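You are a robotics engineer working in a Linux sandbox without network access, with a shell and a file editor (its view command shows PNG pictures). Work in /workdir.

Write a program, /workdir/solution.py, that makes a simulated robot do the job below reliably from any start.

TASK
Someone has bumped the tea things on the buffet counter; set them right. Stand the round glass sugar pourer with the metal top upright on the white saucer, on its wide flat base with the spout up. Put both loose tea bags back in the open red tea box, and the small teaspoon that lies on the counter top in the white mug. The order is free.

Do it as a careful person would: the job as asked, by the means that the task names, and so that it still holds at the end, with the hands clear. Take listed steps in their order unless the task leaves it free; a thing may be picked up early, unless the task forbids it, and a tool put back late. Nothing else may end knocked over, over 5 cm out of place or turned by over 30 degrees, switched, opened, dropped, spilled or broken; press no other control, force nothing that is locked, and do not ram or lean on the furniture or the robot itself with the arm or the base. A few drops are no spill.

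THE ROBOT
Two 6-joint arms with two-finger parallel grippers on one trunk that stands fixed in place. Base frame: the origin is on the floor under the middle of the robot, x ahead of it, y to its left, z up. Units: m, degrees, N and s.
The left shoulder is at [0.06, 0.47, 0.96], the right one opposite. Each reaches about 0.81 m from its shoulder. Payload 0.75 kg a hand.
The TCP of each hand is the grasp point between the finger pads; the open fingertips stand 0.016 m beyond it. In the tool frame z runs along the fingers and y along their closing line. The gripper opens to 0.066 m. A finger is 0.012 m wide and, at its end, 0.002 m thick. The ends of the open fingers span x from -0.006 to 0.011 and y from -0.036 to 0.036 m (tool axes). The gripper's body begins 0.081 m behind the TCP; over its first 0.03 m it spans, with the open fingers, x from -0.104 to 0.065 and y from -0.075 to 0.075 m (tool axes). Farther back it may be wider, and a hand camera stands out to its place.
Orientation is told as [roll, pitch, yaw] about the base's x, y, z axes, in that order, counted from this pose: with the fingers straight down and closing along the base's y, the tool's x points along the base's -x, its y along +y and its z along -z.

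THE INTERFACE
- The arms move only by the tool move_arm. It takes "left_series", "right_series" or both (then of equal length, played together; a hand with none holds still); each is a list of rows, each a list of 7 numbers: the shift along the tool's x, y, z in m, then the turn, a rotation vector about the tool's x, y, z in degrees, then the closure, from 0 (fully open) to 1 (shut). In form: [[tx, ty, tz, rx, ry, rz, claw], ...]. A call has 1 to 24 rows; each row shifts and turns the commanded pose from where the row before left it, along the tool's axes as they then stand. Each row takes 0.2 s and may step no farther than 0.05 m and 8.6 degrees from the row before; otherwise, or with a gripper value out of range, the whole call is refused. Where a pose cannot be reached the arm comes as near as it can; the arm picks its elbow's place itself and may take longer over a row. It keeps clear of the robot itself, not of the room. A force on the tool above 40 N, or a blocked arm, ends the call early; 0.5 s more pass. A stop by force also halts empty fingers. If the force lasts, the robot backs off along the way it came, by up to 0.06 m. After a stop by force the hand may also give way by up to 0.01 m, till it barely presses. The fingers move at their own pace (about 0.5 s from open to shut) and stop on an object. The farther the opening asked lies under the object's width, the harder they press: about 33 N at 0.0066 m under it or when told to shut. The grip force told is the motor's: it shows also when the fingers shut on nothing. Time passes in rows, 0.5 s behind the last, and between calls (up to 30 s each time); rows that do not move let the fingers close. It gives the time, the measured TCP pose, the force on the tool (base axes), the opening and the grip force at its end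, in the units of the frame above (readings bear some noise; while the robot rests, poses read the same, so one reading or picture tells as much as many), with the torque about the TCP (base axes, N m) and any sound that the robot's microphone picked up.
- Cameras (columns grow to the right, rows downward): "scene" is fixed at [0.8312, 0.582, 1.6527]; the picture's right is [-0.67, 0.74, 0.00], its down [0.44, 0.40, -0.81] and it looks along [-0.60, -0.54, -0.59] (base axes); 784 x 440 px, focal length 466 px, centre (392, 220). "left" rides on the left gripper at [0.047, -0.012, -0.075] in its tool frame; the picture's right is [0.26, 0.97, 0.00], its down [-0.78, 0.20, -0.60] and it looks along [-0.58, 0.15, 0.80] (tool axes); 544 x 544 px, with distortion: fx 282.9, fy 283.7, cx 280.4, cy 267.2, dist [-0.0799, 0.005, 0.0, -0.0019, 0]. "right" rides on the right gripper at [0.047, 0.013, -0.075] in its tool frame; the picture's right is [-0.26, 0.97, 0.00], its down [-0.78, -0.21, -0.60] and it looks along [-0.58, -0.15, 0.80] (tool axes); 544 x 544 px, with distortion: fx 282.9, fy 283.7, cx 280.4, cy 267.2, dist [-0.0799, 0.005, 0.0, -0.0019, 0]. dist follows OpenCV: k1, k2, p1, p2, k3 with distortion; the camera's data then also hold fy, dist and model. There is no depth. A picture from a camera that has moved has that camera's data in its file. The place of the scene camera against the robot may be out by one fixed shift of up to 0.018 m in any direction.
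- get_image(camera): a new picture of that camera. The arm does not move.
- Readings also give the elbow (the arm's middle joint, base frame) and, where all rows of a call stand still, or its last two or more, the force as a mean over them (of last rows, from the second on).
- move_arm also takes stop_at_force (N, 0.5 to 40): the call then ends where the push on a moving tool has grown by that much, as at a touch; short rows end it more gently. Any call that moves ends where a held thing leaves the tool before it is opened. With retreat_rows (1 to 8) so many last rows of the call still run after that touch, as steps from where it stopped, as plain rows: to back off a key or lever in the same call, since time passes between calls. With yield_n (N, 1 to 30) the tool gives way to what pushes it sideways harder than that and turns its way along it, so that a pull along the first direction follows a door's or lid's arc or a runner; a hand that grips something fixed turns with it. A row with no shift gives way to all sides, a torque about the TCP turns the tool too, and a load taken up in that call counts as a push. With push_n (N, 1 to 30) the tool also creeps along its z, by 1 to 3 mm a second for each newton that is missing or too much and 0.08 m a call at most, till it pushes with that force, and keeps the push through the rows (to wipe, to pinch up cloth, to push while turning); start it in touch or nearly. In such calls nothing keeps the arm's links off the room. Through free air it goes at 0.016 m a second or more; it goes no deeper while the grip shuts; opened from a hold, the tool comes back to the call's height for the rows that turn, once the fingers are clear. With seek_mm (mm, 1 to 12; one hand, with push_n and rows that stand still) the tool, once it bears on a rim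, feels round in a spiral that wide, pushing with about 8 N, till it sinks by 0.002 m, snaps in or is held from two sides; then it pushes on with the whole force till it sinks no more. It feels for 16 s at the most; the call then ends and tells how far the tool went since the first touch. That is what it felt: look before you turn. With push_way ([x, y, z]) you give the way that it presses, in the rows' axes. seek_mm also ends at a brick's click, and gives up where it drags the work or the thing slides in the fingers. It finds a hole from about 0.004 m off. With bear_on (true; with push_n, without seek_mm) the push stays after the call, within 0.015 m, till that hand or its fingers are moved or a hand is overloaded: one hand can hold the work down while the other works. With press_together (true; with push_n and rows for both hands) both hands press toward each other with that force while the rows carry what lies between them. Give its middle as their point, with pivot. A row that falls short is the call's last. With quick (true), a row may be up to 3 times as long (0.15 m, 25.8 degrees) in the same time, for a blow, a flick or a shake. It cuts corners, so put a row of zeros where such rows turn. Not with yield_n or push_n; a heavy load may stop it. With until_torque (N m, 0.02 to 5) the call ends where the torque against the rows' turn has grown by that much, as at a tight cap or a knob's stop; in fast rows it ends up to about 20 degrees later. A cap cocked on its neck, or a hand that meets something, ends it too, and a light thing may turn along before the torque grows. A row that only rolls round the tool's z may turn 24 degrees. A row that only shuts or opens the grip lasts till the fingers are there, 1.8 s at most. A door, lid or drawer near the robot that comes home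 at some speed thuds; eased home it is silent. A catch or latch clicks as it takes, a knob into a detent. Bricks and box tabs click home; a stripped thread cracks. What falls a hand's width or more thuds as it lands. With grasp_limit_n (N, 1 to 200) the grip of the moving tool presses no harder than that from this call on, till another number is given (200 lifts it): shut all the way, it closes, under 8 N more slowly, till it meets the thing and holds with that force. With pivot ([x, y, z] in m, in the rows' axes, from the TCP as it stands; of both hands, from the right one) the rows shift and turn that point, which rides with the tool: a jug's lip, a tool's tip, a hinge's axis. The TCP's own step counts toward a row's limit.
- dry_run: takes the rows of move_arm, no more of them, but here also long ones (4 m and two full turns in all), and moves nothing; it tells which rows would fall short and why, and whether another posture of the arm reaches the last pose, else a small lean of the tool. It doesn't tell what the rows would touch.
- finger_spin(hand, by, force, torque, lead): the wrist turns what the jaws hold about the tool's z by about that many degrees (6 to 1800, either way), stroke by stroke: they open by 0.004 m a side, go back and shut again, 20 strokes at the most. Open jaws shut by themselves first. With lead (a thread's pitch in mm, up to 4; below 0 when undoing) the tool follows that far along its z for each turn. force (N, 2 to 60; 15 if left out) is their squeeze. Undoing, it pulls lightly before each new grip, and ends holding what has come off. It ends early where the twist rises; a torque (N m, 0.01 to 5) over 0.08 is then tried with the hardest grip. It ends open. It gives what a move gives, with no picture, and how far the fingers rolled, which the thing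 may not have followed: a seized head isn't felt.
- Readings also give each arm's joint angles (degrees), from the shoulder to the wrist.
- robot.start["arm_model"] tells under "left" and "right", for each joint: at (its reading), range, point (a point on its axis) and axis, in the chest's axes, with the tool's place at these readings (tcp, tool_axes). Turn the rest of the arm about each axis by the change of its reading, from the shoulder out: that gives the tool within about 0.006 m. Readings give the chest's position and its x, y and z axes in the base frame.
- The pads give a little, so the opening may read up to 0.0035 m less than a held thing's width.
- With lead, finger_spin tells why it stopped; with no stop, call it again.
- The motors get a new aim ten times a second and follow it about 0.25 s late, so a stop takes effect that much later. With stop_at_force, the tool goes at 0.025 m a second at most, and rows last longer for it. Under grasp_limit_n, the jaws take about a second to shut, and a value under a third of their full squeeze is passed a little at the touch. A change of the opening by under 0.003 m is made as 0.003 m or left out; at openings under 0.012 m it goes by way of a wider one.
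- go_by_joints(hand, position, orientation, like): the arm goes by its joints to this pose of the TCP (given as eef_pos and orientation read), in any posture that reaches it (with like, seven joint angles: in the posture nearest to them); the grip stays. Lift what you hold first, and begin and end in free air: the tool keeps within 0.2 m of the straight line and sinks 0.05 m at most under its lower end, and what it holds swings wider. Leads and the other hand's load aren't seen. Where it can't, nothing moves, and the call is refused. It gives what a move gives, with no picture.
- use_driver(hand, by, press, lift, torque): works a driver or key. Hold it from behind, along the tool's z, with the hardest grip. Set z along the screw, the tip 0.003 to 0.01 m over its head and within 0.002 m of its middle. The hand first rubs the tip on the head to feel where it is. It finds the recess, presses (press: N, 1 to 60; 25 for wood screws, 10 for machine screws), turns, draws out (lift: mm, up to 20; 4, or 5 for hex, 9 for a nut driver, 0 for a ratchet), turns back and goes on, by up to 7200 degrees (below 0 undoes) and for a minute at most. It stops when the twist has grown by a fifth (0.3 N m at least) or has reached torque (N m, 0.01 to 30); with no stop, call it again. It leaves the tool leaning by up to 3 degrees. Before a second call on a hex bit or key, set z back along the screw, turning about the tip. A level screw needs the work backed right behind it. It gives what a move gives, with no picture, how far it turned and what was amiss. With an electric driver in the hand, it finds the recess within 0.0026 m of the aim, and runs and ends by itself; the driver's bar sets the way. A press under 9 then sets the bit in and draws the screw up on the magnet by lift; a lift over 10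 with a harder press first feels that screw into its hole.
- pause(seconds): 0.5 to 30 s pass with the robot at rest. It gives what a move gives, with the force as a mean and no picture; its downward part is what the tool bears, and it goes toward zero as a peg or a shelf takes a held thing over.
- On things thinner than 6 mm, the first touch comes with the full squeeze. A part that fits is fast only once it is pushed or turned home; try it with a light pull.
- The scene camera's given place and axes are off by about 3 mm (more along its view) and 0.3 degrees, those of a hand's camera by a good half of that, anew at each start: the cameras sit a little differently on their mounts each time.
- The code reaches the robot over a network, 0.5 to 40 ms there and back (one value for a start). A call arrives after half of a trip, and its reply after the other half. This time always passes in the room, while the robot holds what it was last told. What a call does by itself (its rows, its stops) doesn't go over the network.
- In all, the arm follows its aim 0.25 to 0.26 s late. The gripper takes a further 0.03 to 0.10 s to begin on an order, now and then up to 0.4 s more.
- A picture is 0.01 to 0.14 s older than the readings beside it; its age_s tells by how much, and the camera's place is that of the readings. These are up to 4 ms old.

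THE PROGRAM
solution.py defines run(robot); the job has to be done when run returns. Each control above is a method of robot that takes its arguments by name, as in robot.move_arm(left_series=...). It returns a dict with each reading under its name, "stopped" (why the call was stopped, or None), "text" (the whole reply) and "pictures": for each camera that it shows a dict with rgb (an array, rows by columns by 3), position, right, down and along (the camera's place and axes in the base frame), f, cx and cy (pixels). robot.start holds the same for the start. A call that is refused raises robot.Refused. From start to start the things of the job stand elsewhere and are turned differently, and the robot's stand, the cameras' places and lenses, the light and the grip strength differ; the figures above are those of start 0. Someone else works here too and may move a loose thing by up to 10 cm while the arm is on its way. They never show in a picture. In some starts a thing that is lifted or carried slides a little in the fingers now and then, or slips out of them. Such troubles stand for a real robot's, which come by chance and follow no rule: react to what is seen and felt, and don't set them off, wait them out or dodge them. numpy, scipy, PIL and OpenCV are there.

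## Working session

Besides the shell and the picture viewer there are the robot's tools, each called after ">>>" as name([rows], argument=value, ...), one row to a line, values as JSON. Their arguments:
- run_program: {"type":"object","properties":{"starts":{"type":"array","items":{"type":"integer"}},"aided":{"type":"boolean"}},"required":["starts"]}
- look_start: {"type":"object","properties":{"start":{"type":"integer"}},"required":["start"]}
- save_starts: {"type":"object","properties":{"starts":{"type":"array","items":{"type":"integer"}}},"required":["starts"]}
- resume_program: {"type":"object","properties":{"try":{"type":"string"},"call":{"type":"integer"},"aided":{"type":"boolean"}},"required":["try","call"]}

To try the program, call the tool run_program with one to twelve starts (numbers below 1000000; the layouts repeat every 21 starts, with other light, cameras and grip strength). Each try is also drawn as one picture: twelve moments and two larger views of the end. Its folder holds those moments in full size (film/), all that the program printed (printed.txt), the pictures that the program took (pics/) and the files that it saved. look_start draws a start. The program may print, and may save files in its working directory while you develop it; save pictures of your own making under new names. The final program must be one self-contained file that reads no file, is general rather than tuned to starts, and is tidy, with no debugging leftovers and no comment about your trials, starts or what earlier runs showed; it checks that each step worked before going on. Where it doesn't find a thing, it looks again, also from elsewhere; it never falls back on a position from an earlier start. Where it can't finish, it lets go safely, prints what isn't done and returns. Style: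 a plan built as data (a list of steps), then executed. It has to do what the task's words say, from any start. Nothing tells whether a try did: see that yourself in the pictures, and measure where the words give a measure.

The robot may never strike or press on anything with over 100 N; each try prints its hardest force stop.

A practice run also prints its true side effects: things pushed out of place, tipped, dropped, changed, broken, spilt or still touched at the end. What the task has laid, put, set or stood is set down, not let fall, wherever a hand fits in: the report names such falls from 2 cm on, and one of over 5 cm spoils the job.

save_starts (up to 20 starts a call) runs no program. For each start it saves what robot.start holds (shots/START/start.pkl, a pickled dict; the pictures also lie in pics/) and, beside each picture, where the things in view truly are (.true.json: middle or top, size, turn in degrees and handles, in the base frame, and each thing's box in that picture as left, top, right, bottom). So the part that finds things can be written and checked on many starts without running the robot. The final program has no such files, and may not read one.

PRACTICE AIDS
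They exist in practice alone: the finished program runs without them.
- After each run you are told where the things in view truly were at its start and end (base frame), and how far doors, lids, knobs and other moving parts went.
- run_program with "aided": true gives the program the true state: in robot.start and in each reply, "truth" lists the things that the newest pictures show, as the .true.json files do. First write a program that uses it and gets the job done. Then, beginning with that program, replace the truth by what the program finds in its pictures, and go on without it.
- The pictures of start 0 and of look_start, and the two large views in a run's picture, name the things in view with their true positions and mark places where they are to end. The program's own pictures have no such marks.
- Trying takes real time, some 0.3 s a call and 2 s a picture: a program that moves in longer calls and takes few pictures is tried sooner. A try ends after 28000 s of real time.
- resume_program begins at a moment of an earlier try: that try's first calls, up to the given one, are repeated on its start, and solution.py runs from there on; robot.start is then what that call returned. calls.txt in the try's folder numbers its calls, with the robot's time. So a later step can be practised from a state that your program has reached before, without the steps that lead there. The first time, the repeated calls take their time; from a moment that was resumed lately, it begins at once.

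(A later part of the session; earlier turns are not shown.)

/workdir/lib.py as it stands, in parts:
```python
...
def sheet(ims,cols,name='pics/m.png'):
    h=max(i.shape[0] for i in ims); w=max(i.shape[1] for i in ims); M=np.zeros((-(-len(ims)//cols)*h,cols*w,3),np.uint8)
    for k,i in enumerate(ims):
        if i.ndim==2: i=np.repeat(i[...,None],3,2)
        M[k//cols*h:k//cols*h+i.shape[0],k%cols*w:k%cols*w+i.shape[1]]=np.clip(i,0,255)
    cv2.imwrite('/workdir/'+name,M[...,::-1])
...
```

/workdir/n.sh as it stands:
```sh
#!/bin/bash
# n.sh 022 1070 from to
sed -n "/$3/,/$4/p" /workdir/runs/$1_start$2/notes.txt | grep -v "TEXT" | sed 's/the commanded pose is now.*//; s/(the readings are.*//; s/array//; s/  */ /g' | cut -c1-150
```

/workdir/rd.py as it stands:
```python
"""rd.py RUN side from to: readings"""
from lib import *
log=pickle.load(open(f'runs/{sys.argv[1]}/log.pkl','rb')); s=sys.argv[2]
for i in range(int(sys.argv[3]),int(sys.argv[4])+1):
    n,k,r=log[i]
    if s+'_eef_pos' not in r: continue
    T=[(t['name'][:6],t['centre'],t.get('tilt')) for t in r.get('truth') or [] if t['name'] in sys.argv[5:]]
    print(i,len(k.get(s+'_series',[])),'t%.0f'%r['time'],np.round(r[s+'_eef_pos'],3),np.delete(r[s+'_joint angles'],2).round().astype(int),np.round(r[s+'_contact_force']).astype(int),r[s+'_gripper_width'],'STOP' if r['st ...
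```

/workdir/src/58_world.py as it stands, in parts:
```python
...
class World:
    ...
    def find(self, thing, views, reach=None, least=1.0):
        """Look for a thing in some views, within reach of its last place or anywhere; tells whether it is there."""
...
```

>>> run_program(starts=[2104,2106,2107,2111,2112,2118,1070,2102], aided=true)

```text
start 2104: the program ran to its end; ended at 407 s after 178 calls; force stops 0; side effects: none; picture: runs/024_start2104/film.png
truly, at the start (base frame, m): sugar pourer middle [0.534, -0.085, 0.931], turned 169.0 degrees; saucer middle [0.392, 0.02, 0.91], turned 177.0 degrees; tea bag middle [0.419, 0.14, 0.905], turned 179.0 degrees; tea box middle [0.552, 0.128, 0.939], turned -5.0 degrees; tea bag middle [0.382, 0.233, 0.905], turned -103.0 degrees; teaspoon middle [0.433, -0.106, 0.907], turned 180.0 degrees; mug middle [0.363, -0.201, 0.947], turned 31.0 degrees; walnut half middle [0.5, 0.488, 0.975], turned -89.0 degrees; walnut half middle [0.491, 0.492, 0.962], turned -170.0 degrees; walnut half middle [0.488, 0.56, 0.974], turned -179.0 degrees; walnut half middle [0.489, 0.541, 0.965], turned -109.0 degrees; prune middle [0.483, 0.382, 0.957], turned -154.0 degrees; walnut half middle [0.494, 0.501, 0.949], turned 116.0 degrees; prune middle [0.466, 0.36, 0.948], turned -115.0 degrees; walnut half middle [0.494, 0.535, 0.951], turned 88.0 degrees; walnut half middle [0.515, 0.532, 0.969], turned 123.0 degrees
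truly, at the end (base frame, m): sugar pourer middle [0.392, 0.031, 0.976], turned -103.0 degrees; saucer middle [0.392, 0.02, 0.91], turned 177.0 degrees; tea bag middle [0.513, 0.123, 0.928]; tea box middle [0.552, 0.128, 0.939], turned -5.0 degrees; teaspoon middle [0.409, -0.208, 0.968], turned 131.0 degrees; mug middle [0.412, -0.188, 0.947], turned 30.0 degrees; walnut half middle [0.5, 0.488, 0.975], turned -89.0 degrees; walnut half middle [0.491, 0.492, 0.962], turned -170.0 degrees; walnut half middle [0.488, 0.56, 0.974], turned -179.0 degrees; walnut half middle [0.489, 0.541, 0.965], turned -109.0 degrees; prune middle [0.483, 0.382, 0.957], turned -154.0 degrees; walnut half middle [0.494, 0.535, 0.951], turned 88.0 degrees; prune middle [0.466, 0.36, 0.948], turned -115.0 degrees; walnut half middle [0.515, 0.532, 0.969], turned 123.0 degrees; walnut half middle [0.513, 0.513, 0.96], turned -52.0 degrees; walnut half middle [0.494, 0.587, 0.965], turned -16.0 degrees

start 2106: the program ran to its end; ended at 631 s after 245 calls; force stops 0; side effects: none; picture: runs/024_start2106/film.png
truly, at the start (base frame, m): sugar pourer middle [0.561, -0.204, 0.931], turned 172.0 degrees; saucer middle [0.406, -0.133, 0.91], turned 85.0 degrees; tea bag middle [0.398, 0.006, 0.905], turned 60.0 degrees; tea box middle [0.534, 0.008, 0.939], turned 4.0 degrees; tea bag middle [0.345, 0.198, 0.905], turned 46.0 degrees; teaspoon middle [0.468, -0.271, 0.907], turned 13.0 degrees; mug middle [0.408, -0.383, 0.947], turned -10.0 degrees; walnut half middle [0.398, 0.501, 0.978], turned 27.0 degrees; walnut half middle [0.411, 0.46, 0.977], turned -150.0 degrees; walnut half middle [0.4, 0.424, 0.974], turned -170.0 degrees; walnut half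 middle [0.422, 0.485, 0.979], turned 27.0 degrees; walnut half middle [0.401, 0.451, 0.965], turned -7.0 degrees; walnut half middle [0.438, 0.474, 0.986], turned -56.0 degrees; walnut half middle [0.405, 0.492, 0.965], turned 151.0 degrees; walnut half middle [0.404, 0.405, 0.965], turned -100.0 degrees; walnut half middle [0.407, 0.447, 0.949], turned 62.0 degrees
truly, at the end (base frame, m): sugar pourer middle [0.406, -0.124, 0.974], turned -68.0 degrees; saucer middle [0.406, -0.133, 0.91], turned 85.0 degrees; tea box middle [0.534, 0.008, 0.939], turned 4.0 degrees; teaspoon middle [0.386, -0.363, 0.97], turned -95.0 degrees; mug middle [0.408, -0.383, 0.947], turned -10.0 degrees; walnut half middle [0.398, 0.501, 0.978], turned 27.0 degrees; walnut half middle [0.411, 0.46, 0.977], turned -150.0 degrees; walnut half middle [0.4, 0.424, 0.974], turned -170.0 degrees; walnut half middle [0.422, 0.485, 0.979], turned 27.0 degrees; walnut half middle [0.401, 0.451, 0.965], turned -7.0 degrees; walnut half middle [0.438, 0.474, 0.986], turned -56.0 degrees; walnut half middle [0.405, 0.492, 0.965], turned 151.0 degrees; walnut half middle [0.404, 0.405, 0.965], turned -100.0 degrees; walnut half middle [0.407, 0.447, 0.949], turned 62.0 degrees; walnut half middle [0.444, 0.499, 0.972], turned -91.0 degrees; walnut half middle [0.429, 0.468, 0.957], turned 62.0 degrees

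start 2107: the program ran to its end; ended at 548 s after 234 calls; force stops 0; side effects: none; picture: runs/024_start2107/film.png
truly, at the start (base frame, m): sugar pourer middle [0.516, -0.011, 0.931], turned -180.0 degrees; saucer middle [0.383, 0.076, 0.91], turned -178.0 degrees; tea bag middle [0.358, 0.201, 0.905], turned 8.0 degrees; tea box middle [0.582, 0.217, 0.939], turned -176.0 degrees; tea bag middle [0.296, 0.327, 0.905], turned 162.0 degrees; teaspoon middle [0.399, -0.061, 0.907], turned 6.0 degrees; mug middle [0.455, -0.173, 0.947], turned -76.0 degrees; walnut half middle [0.367, 0.543, 0.975], turned -77.0 degrees; prune middle [0.371, 0.435, 0.957], turned -142.0 degrees; walnut half middle [0.357, 0.545, 0.962], turned -159.0 degrees; prune middle [0.36, 0.411, 0.948], turned -103.0 degrees; prune middle [0.396, 0.456, 0.95], turned -171.0 degrees; walnut half middle [0.394, 0.543, 0.962], turned -166.0 degrees; prune middle [0.372, 0.443, 0.941], turned -152.0 degrees; walnut half middle [0.401, 0.56, 0.968], turned 79.0 degrees; walnut half middle [0.358, 0.554, 0.949], turned 127.0 degrees
truly, at the end (base frame, m): sugar pourer middle [0.373, 0.013, 0.974], turned -73.0 degrees; saucer middle [0.382, 0.015, 0.91], turned -176.0 degrees; tea box middle [0.582, 0.217, 0.939], turned -176.0 degrees; tea bag middle [0.553, 0.198, 0.935]; teaspoon middle [0.448, -0.136, 0.97], turned -70.0 degrees; mug middle [0.455, -0.173, 0.947], turned -76.0 degrees; walnut half middle [0.367, 0.543, 0.975], turned -77.0 degrees; prune middle [0.371, 0.435, 0.957], turned -142.0 degrees; walnut half middle [0.357, 0.545, 0.962], turned -159.0 degrees; prune middle [0.36, 0.411, 0.948], turned -103.0 degrees; prune middle [0.396, 0.456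, 0.95], turned -170.0 degrees; walnut half middle [0.394, 0.543, 0.962], turned -166.0 degrees; prune middle [0.372, 0.443, 0.941], turned -152.0 degrees; walnut half middle [0.401, 0.56, 0.968], turned 79.0 degrees; walnut half middle [0.345, 0.592, 0.965], turned -97.0 degrees; walnut half middle [0.374, 0.57, 0.96], turned -40.0 degrees

start 2111: the program ran to its end; ended at 438 s after 172 calls; force stops 0; side effects: none; picture: runs/024_start2111/film.png
truly, at the start (base frame, m): sugar pourer middle [0.582, -0.125, 0.931], turned -179.0 degrees; saucer middle [0.475, -0.054, 0.91], turned -169.0 degrees; tea bag middle [0.433, 0.097, 0.905], turned 89.0 degrees; tea box middle [0.555, 0.087, 0.939], turned 7.0 degrees; tea bag middle [0.366, 0.168, 0.905], turned -98.0 degrees; teaspoon middle [0.465, -0.175, 0.907], turned 7.0 degrees; mug middle [0.452, -0.287, 0.947], turned -109.0 degrees; walnut half middle [0.401, 0.496, 0.974], turned -167.0 degrees; walnut half middle [0.406, 0.477, 0.965], turned -97.0 degrees; walnut half middle [0.41, 0.532, 0.977], turned -148.0 degrees; walnut half middle [0.401, 0.523, 0.965], turned -4.0 degrees; walnut half middle [0.428, 0.428, 0.975], turned -77.0 degrees; walnut half middle [0.396, 0.573, 0.978], turned 29.0 degrees; walnut half middle [0.434, 0.474, 0.969], turned 135.0 degrees; walnut half middle [0.418, 0.43, 0.962], turned -158.0 degrees; walnut half middle [0.42, 0.558, 0.979], turned 29.0 degrees
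truly, at the end (base frame, m): sugar pourer middle [0.478, -0.06, 0.974], turned -122.0 degrees; saucer middle [0.474, -0.055, 0.91], turned -167.0 degrees; tea bag middle [0.553, 0.083, 0.935]; tea box middle [0.555, 0.087, 0.939], turned 7.0 degrees; teaspoon middle [0.47, -0.251, 0.971], turned -122.0 degrees; mug middle [0.452, -0.287, 0.947], turned -109.0 degrees; walnut half middle [0.401, 0.496, 0.974], turned -167.0 degrees; walnut half middle [0.406, 0.477, 0.965], turned -97.0 degrees; walnut half middle [0.41, 0.532, 0.977], turned -148.0 degrees; walnut half middle [0.401, 0.523, 0.965], turned -4.0 degrees; walnut half middle [0.428, 0.428, 0.975], turned -77.0 degrees; walnut half middle [0.396, 0.573, 0.978], turned 29.0 degrees; walnut half middle [0.434, 0.474, 0.969], turned 135.0 degrees; walnut half middle [0.418, 0.43, 0.962], turned -158.0 degrees; walnut half middle [0.42, 0.558, 0.979], turned 29.0 degrees; walnut half middle [0.436, 0.548, 0.986], turned -53.0 degrees

start 2112: the program ran to its end; ended at 435 s after 177 calls; force stops 0; side effects: none; picture: runs/024_start2112/film.png
truly, at the start (base frame, m): sugar pourer middle [0.521, -0.052, 0.931], turned 176.0 degrees; saucer middle [0.42, 0.027, 0.91], turned -170.0 degrees; tea bag middle [0.39, 0.159, 0.905], turned 62.0 degrees; tea box middle [0.592, 0.166, 0.939], turned -96.0 degrees; tea bag middle [0.331, 0.273, 0.905], turned -55.0 degrees; teaspoon middle [0.37, -0.089, 0.907], turned -177.0 degrees; mug middle [0.422, -0.21, 0.947], turned -33.0 degrees; walnut half middle [0.417, 0.513, 0.975], turned -82.0 degrees; walnut half middle [0.408, 0.515, 0.962], turned -163.0 degrees; walnut half middle [0.397, 0.582, 0.974], turned -172.0 degrees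; walnut half middle [0.4, 0.563, 0.965], turned -102.0 degrees; prune middle [0.413, 0.405, 0.957], turned -147.0 degrees; walnut half middle [0.41, 0.525, 0.949], turned 123.0 degrees; walnut half middle [0.427, 0.558, 0.969], turned 130.0 degrees; walnut half middle [0.427, 0.539, 0.96], turned -45.0 degrees; walnut half middle [0.444, 0.51, 0.962], turned -171.0 degrees
truly, at the end (base frame, m): sugar pourer middle [0.417, 0.036, 0.974], turned -114.0 degrees; saucer middle [0.42, 0.027, 0.91], turned -170.0 degrees; tea bag middle [0.61, 0.162, 0.931]; tea box middle [0.592, 0.166, 0.939], turned -96.0 degrees; tea bag middle [0.58, 0.137, 0.927]; teaspoon middle [0.428, -0.204, 0.97], turned 154.0 degrees; mug middle [0.422, -0.21, 0.947], turned -33.0 degrees; walnut half middle [0.417, 0.513, 0.975], turned -82.0 degrees; walnut half middle [0.408, 0.515, 0.962], turned -163.0 degrees; walnut half middle [0.397, 0.582, 0.974], turned -172.0 degrees; walnut half middle [0.4, 0.563, 0.965], turned -102.0 degrees; prune middle [0.413, 0.405, 0.957], turned -147.0 degrees; walnut half middle [0.41, 0.525, 0.949], turned 123.0 degrees; walnut half middle [0.427, 0.558, 0.969], turned 130.0 degrees; walnut half middle [0.427, 0.539, 0.96], turned -45.0 degrees; walnut half middle [0.444, 0.51, 0.962], turned -171.0 degrees

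start 2118: the program ran to its end; ended at 588 s after 247 calls; force stops 0; side effects: none; picture: runs/024_start2118/film.png
truly, at the start (base frame, m): sugar pourer middle [0.556, 0.033, 0.931], turned 24.0 degrees; saucer middle [0.44, 0.109, 0.91], turned -175.0 degrees; tea bag middle [0.397, 0.236, 0.905], turned -86.0 degrees; tea box middle [0.51, 0.244, 0.939], turned 5.0 degrees; tea bag middle [0.322, 0.319, 0.905], turned 84.0 degrees; teaspoon middle [0.44, -0.027, 0.907], turned 19.0 degrees; mug middle [0.399, -0.142, 0.947], turned 97.0 degrees; prune middle [0.394, 0.48, 0.957], turned -143.0 degrees; prune middle [0.382, 0.456, 0.948], turned -104.0 degrees; walnut half middle [0.39, 0.588, 0.975], turned -78.0 degrees; prune middle [0.394, 0.488, 0.941], turned -153.0 degrees; prune middle [0.419, 0.501, 0.95], turned -171.0 degrees; walnut half middle [0.381, 0.59, 0.962], turned -159.0 degrees; prune middle [0.389, 0.436, 0.932], turned -45.0 degrees; prune middle [0.388, 0.466, 0.929], turned -101.0 degrees; prune middle [0.433, 0.481, 0.948], turned -179.0 degrees
truly, at the end (base frame, m): sugar pourer middle [0.431, 0.113, 0.976], turned -67.0 degrees; saucer middle [0.44, 0.109, 0.91], turned -175.0 degrees; tea box middle [0.51, 0.244, 0.939], turned 5.0 degrees; teaspoon middle [0.387, -0.143, 0.971], turned -44.0 degrees; mug middle [0.399, -0.142, 0.947], turned 97.0 degrees; prune middle [0.394, 0.48, 0.957], turned -143.0 degrees; prune middle [0.382, 0.456, 0.948], turned -104.0 degrees; walnut half middle [0.39, 0.588, 0.975], turned -78.0 degrees; prune middle [0.394, 0.488, 0.941], turned -153.0 degrees; prune middle [0.419, 0.501, 0.95], turned -171.0 degrees; walnut half middle [0.381, 0.59, 0.962],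 turned -159.0 degrees; prune middle [0.389, 0.436, 0.932], turned -45.0 degrees; prune middle [0.388, 0.466, 0.929], turned -101.0 degrees; prune middle [0.433, 0.481, 0.948], turned -179.0 degrees; prune middle [0.425, 0.462, 0.941], turned -177.0 degrees; prune spoon middle [0.443, 0.4, 0.962], turned -76.0 degrees

start 1070: the program ran to its end; ended at 459 s after 179 calls; force stops 0; side effects: none; picture: runs/024_start1070/film.png
truly, at the start (base frame, m): sugar pourer middle [0.615, -0.058, 0.93], turned 162.0 degrees; saucer middle [0.487, -0.02, 0.91], turned -95.0 degrees; tea bag middle [0.457, 0.098, 0.905], turned -101.0 degrees; tea box middle [0.612, 0.09, 0.939], turned -5.0 degrees; tea bag middle [0.451, 0.247, 0.905], turned -107.0 degrees; teaspoon middle [0.556, -0.139, 0.907], turned 169.0 degrees; mug middle [0.405, -0.241, 0.947], turned -93.0 degrees; walnut half middle [0.542, 0.521, 0.974], turned -179.0 degrees; walnut half middle [0.543, 0.502, 0.965], turned -108.0 degrees; walnut half middle [0.554, 0.45, 0.975], turned -88.0 degrees; walnut half middle [0.545, 0.454, 0.962], turned -170.0 degrees; walnut half middle [0.547, 0.548, 0.965], turned -16.0 degrees; walnut half middle [0.548, 0.497, 0.951], turned 89.0 degrees; walnut half middle [0.548, 0.463, 0.949], turned 116.0 degrees; walnut half middle [0.558, 0.555, 0.977], turned -159.0 degrees; walnut half middle [0.569, 0.494, 0.969], turned 123.0 degrees
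truly, at the end (base frame, m): sugar pourer middle [0.486, -0.018, 0.974], turned -76.0 degrees; saucer middle [0.487, -0.02, 0.91], turned -95.0 degrees; tea box middle [0.612, 0.09, 0.939], turned -5.0 degrees; tea bag middle [0.57, 0.08, 0.93]; teaspoon middle [0.424, -0.22, 0.97], turned 172.0 degrees; mug middle [0.405, -0.241, 0.947], turned -93.0 degrees; walnut half middle [0.542, 0.521, 0.974], turned -179.0 degrees; walnut half middle [0.543, 0.502, 0.965], turned -108.0 degrees; walnut half middle [0.554, 0.45, 0.975], turned -88.0 degrees; walnut half middle [0.545, 0.454, 0.962], turned -170.0 degrees; walnut half middle [0.547, 0.548, 0.965], turned -16.0 degrees; walnut half middle [0.548, 0.497, 0.951], turned 89.0 degrees; walnut half middle [0.558, 0.555, 0.977], turned -159.0 degrees; walnut half middle [0.569, 0.494, 0.969], turned 123.0 degrees; walnut half middle [0.567, 0.475, 0.96], turned -51.0 degrees; walnut half middle [0.552, 0.598, 0.978], turned 18.0 degrees

start 2102: the program ran to its end; ended at 460 s after 186 calls; force stops 0; side effects: none; picture: runs/024_start2102/film.png
truly, at the start (base frame, m): sugar pourer middle [0.577, -0.141, 0.931], turned -180.0 degrees; saucer middle [0.423, -0.068, 0.91], turned 114.0 degrees; tea bag middle [0.497, 0.074, 0.905], turned -88.0 degrees; tea box middle [0.63, 0.093, 0.939], turned -78.0 degrees; tea bag middle [0.348, 0.25, 0.905], turned 78.0 degrees; teaspoon middle [0.459, -0.19, 0.907], turned 6.0 degrees; mug middle [0.487, -0.281, 0.947], turned 150.0 degrees; walnut half middle [0.402, 0.481, 0.974], turned -168.0 degrees; walnut half middle [0.411, 0.518, 0.977], turned -148.0 degrees; walnut half middle [0.407, 0.463, 0.965], turned -98.0 degrees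; walnut half middle [0.397, 0.558, 0.978], turned 29.0 degrees; walnut half middle [0.403, 0.509, 0.965], turned -5.0 degrees; walnut half middle [0.421, 0.543, 0.979], turned 29.0 degrees; walnut half middle [0.438, 0.533, 0.986], turned -53.0 degrees; walnut half middle [0.428, 0.414, 0.975], turned -77.0 degrees; walnut half middle [0.434, 0.459, 0.969], turned 134.0 degrees
truly, at the end (base frame, m): sugar pourer middle [0.426, -0.06, 0.976], turned -118.0 degrees; saucer middle [0.423, -0.068, 0.91], turned 114.0 degrees; tea box middle [0.63, 0.093, 0.939], turned -78.0 degrees; tea bag middle [0.65, 0.077, 0.93]; mug middle [0.487, -0.281, 0.947], turned 150.0 degrees; walnut half middle [0.402, 0.481, 0.974], turned -168.0 degrees; walnut half middle [0.411, 0.518, 0.977], turned -148.0 degrees; walnut half middle [0.407, 0.463, 0.965], turned -98.0 degrees; walnut half middle [0.397, 0.558, 0.978], turned 29.0 degrees; walnut half middle [0.403, 0.509, 0.965], turned -5.0 degrees; walnut half middle [0.421, 0.543, 0.979], turned 29.0 degrees; walnut half middle [0.438, 0.533, 0.986], turned -53.0 degrees; walnut half middle [0.428, 0.414, 0.975], turned -77.0 degrees; walnut half middle [0.434, 0.459, 0.969], turned 134.0 degrees; walnut half middle [0.404, 0.549, 0.965], turned 153.0 degrees; walnut half middle [0.418, 0.415, 0.962], turned -159.0 degrees
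```

```bash
cd /workdir; cat > ev.sh <<'E'
#!/bin/bash
for d in /workdir/runs/$1_start*; do s=${d##*start}; echo "== $s $(./n.sh $1 $s '^put the first' rss | grep -E 'after off|spoon in mug' | sed 's/ after off target//; s/ call.*//; s/tilt None//; s/ spoon in mug/ sp/; s/\.\([] ]\)/\1/g' | tr -d '\n')"; ./n.sh $1 $s "^put the first" "rss" | grep -E "FAULT|TROUBLE|STOP|MOVED|route|stalled|shut 0.0 |find.*\[0.(0[2-9]|1)" | cut -c1-100 | awk '!/^FAULT/ || !t {print} {t=/^TROUBLE/}'; done
E
chmod +x ev.sh; ./ev.sh 024; python w5.py 024 | sort -k5,5n | sed 's/| loose[^|]*//'
```

```text
== 1070  [ 22 -2 -25]  [ 22 -2 -25]  [-1 2 64] tilt 0 sp 0.5308 [18 5 70] tilt 70
== 2102  [ 20 -16 -9]  [ 20 -16 -9]  sp 0.4799 [13 10 72] tilt 70 [ 3 8 66] tilt 4
== 2104  [-39 -6 -11]  [ 28 7 -29]  sp 0.5874 [ 7 -14 68] tilt 64 [ 0 11 66] tilt 5
 MOVED mug [49. 13. 0.] call 82
== 2106  [ 30 1 -31]  [ -7 -1 -25]  sp 0.5673 [-8 24 70] tilt 99 [ 0 9 64] tilt 0
 STOPPED call 106 stopped in row 3 (right hand): the held thing left the tool; 
TROUBLE the right arm stopped: stopped in row 3 (right hand): the held thing left the tool; 
 MOVED teaspoon [-47. 41. 0.] call 149
 find teaspoon 1.83 (([ 0.425, -0.236, 0.9 ]), 15) [0.0611 0.9632]
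== 2107  [ -4 -1 -30]  [ -4 -1 -30]  sp 0.5544 [-6 19 70] tilt 65 [-9 -2 64] tilt 0
 MOVED saucer [ 2. -58. 0.] call 37
 STOPPED call 126 stopped in row 18 (left hand): the held thing left the tool; 
 STOPPED call 127 stopped in row 3 (left hand): the held thing left the tool; 
TROUBLE the left arm stopped: stopped in row 3 (left hand): the held thing left the tool; 
 find saucer 2.01 (([0.386, 0.014, 0.9 ]), 0) [0.0615 0. ]
== 2111  [ -5 2 -29]  [ -5 2 -29]  sp 0.5382 [14 19 71] tilt 69 [ 4 -5 64] tilt 0
== 2112  [18 -4 -8]  [18 -4 -8]  sp 0.5493 [21 -3 70] tilt 66 [-3 9 64] tilt 0
== 2118  [ 28 3 -28]  [-30 6 -29]  sp 0.7394 [-12 15 71] tilt 69 [ 0 -12 66] tilt 5 [-9 4 66] tilt 4
FAULT the sugar pourer is not seen at the saucer
1070 r  94 tilt -53 | above   4   0 -52 t3  | set   2   0 -52 t1  | pad-saucer [ -2.   1. 116.] | end [ 2.  1. 64.] 0
2107 r 179 tilt -35 | above  -7   0 -37 t3  | set  -8   0 -37 t3  | pad-saucer [  3.   2. 102.] | end [-9.  3. 64.] 0
2118 l 193 tilt -13 | above  -6   0 -45 t3  | set  -6   0 -45 t4  | pad-saucer [ -4.   1. 111.] | end [-10.   1.  66.] 4
2106 r 192 tilt  30 | above  -2   0 -44 t0  | set  -3   0 -41 t0  | pad-saucer [ 12.  -2. 106.] | end [ 9. -2. 64.] 0
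2104 r 126 tilt  39 | above  -1  -1 -43 t10 | set  -2  -1 -43 t8  | pad-saucer [ 11.   3. 111.] | end [11.  0. 66.] 5
2118 l 127 tilt  41 | above   0   0 -46 t9  | set   0   0 -46 t7  | pad-saucer [ 11.  -1. 113.] | end [12. -1. 66.] 5
2102 r 131 tilt  42 | above  -3  -1 -44 t5  | set  -3  -1 -44 t4  | pad-saucer [ 12.   1. 111.] | end [ 9. -1. 66.] 4
2111 r 117 tilt  43 | above  -5   0 -44 t3  | set  -6   0 -43 t4  | pad-saucer [ 12.  -5. 109.] | end [-3. -6. 64.] 0
2112 l 122 tilt  52 | above -11   1 -49 t6  | set -13   1 -45 t7  | pad-saucer [  9.  -2. 112.] | end [-9. -1. 64.] 0
```

```bash
cd /workdir && ./n.sh 024 2107 "^stand" "TROUBLE" | head -12 | cut -c1-110; python rd.py 024_start2107 left 122 129 "sugar pourer"; python rd.py 023_start2101 left 118 122 "sugar pourer"; ./n.sh 024 2106 "^put the teas" "TROUBLE" | head -12 | cut -c1-110; python rd.py 024_start2106 right 103 107 teaspoon; python - <<'E'
from lib import *
ims=[cv2.resize(cv2.imdecode(np.fromfile(f,np.uint8),1),None,fx=.55,fy=.55,interpolation=cv2.INTER_AREA) for r,cs in (('024_start2104',range(82,90)),('024_start2107',list(range(37,42))+list(range(112,122)))) for c in cs for f in glob.glob(f'runs/{r}/im_{c}_*')]
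sheet(ims,6)
E
```

```text
stand the sugar pourer on the saucer 112
 plan left PourerToSaucer 2.6 [ 0.049 36.965 -2.932 0.011 65.644 180. ] 0
 gripgap 16.4 [-36. 41. 59. -31. 56. 63.]
 find sugar pourer 2.11 (([ 0.523, -0.016, 0.931]), 94) [0.0044 0.6154]
 confirm sugar pourer 0.2972 [0.0023 0.0444]
 down [-0.7 -0.5 -2. ] [-5.7 4.7 2.9] 55
 shut 0.0526 5.3 [-1.1 -0.3 -5.7]
 swing 1.3673 [ 0.008 -0.014 0.0108 -46.13 18.5036] elbow [56, 55, 56, 56, 55, 55]
 STOPPED call 126 stopped in row 18 (left hand): the held thing left the tool; 
 STOPPED call 127 stopped in row 3 (left hand): the held thing left the tool; 
TROUBLE the left arm stopped: stopped in row 3 (left hand): the held thing left the tool; 
stand the sugar pourer on the saucer 168
122 3 t305 [0.509 0.031 0.932] [ 38  42  56  25  59 -62] [ 6 -5  5] 0.0659  ('sugar ', [0.516, -0.011, 0.931], 93)
123 5 t306 [0.508 0.029 0.919] [ 38  43  56  26  58 -63] [-6  5  3] 0.0659  ('sugar ', [0.516, -0.011, 0.931], 93)
124 2 t308 [0.508 0.029 0.916] [ 38  43  57  26  57 -64] [-1  2  3] 0.0526  ('sugar ', [0.517, -0.012, 0.93], 93)
125 2 t309 [0.508 0.029 0.916] [ 38  43  57  26  57 -64] [-2  2  2] 0.0526  ('sugar ', [0.517, -0.012, 0.93], 93)
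126 19 t314 [ 0.496 -0.006  1.027] [ 43  34  55  19  52 -36] [ 2 -2  1] 0.0485 STOP ('sugar ', [0.509, -0.019, 0.969], 3)
127 3 t316 [ 0.494 -0.003  1.05 ] [ 43  32  56  20  51 -36] [-5  4 -4] 0.0264 STOP ('sugar ', [0.508, -0.015, 0.967], 0)
128 2 t317 [ 0.494 -0.003  1.05 ] [ 43  32  56  20  51 -36] [-6  4 -3] 0.0114  ('sugar ', [0.508, -0.015, 0.967], 0)
129 2 t318 [ 0.494 -0.004  1.051] [ 43  32  56  20  51 -37] [ 4 -5  4] 0.0  ('sugar ', [0.508, -0.015, 0.967], 0)
118 2 t292 [0.461 0.013 0.938] [ 53  40  56 -13  64 145] [ 2 -4  6] 0.0538  ('sugar ', [0.468, -0.024, 0.93], 93)
119 2 t293 [0.461 0.013 0.938] [ 53  40  56 -13  64 145] [ 3 -3  5] 0.0538  ('sugar ', [0.468, -0.024, 0.93], 93)
120 24 t298 [0.455 0.003 0.994] [ 48  36  54   6  64 140] [-4  3 -2] 0.0307 STOP ('sugar ', [0.528, -0.015, 0.931], 93)
121 2 t300 [0.455 0.003 0.994] [ 48  36  54   6  64 140] [-7  6 -4] 0.0095  ('sugar ', [0.528, -0.015, 0.931], 93)
122 2 t301 [0.455 0.003 0.994] [ 48  36  54   6  64 140] [-3  4 -2] 0.0  ('sugar ', [0.528, -0.015, 0.931], 93)
put the teaspoon in the mug 94
 plan right SpoonToMug 4.9 [ -0.041 7.354 -8.637 0.03 180. ] 0
 gripgap 13.6 [ 30. 22. 88. -6. 80. -161.]
 find teaspoon 3.79 (([ 0.472, -0.277, 0.9 ]), 12) [0.0016 0.0936]
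 confirm teaspoon 0.4456 [0.0013 0.5515]
 down [0.4 0.5 1.4] [2.7 1.8 6.5] 87
 shut 0.0067 32.9 [-0.1 -0.5 -0.7]
 escape [-0.0174 0.0103 0.002 ] 4.3998 28.7535
 STOPPED call 106 stopped in row 3 (right hand): the held thing left the tool; 
TROUBLE the right arm stopped: stopped in row 3 (right hand): the held thing left the tool; 
put the teaspoon in the mug 146
 plan right SpoonToMug 4.9 [ -0.041 8.428 -8.799 0.03 180. ] 0
103 3 t304 [ 0.426 -0.277  0.921] [  27   21   88    1   80 -159] [4 2 4] 0.0143  ('teaspo', [0.468, -0.271, 0.907], 0)
104 2 t306 [ 0.425 -0.278  0.921] [  28   21   88    0   80 -158] [-4 -3  6] 0.0067  ('teaspo', [0.468, -0.271, 0.907], 5)
105 2 t307 [ 0.425 -0.278  0.921] [  28   21   88    0   80 -158] [-4 -1  7] 0.0067  ('teaspo', [0.468, -0.271, 0.907], 5)
106 9 t308 [ 0.418 -0.274  0.923] [  28   20   90    0   80 -157] [-12  -7  -3] 0.0 STOP ('teaspo', [0.467, -0.269, 0.907], 13)
107 2 t309 [ 0.418 -0.275  0.923] [  28   20   90    0   80 -157] [-12  -5  -2] 0.0  ('teaspo', [0.467, -0.269, 0.907], 13)
```

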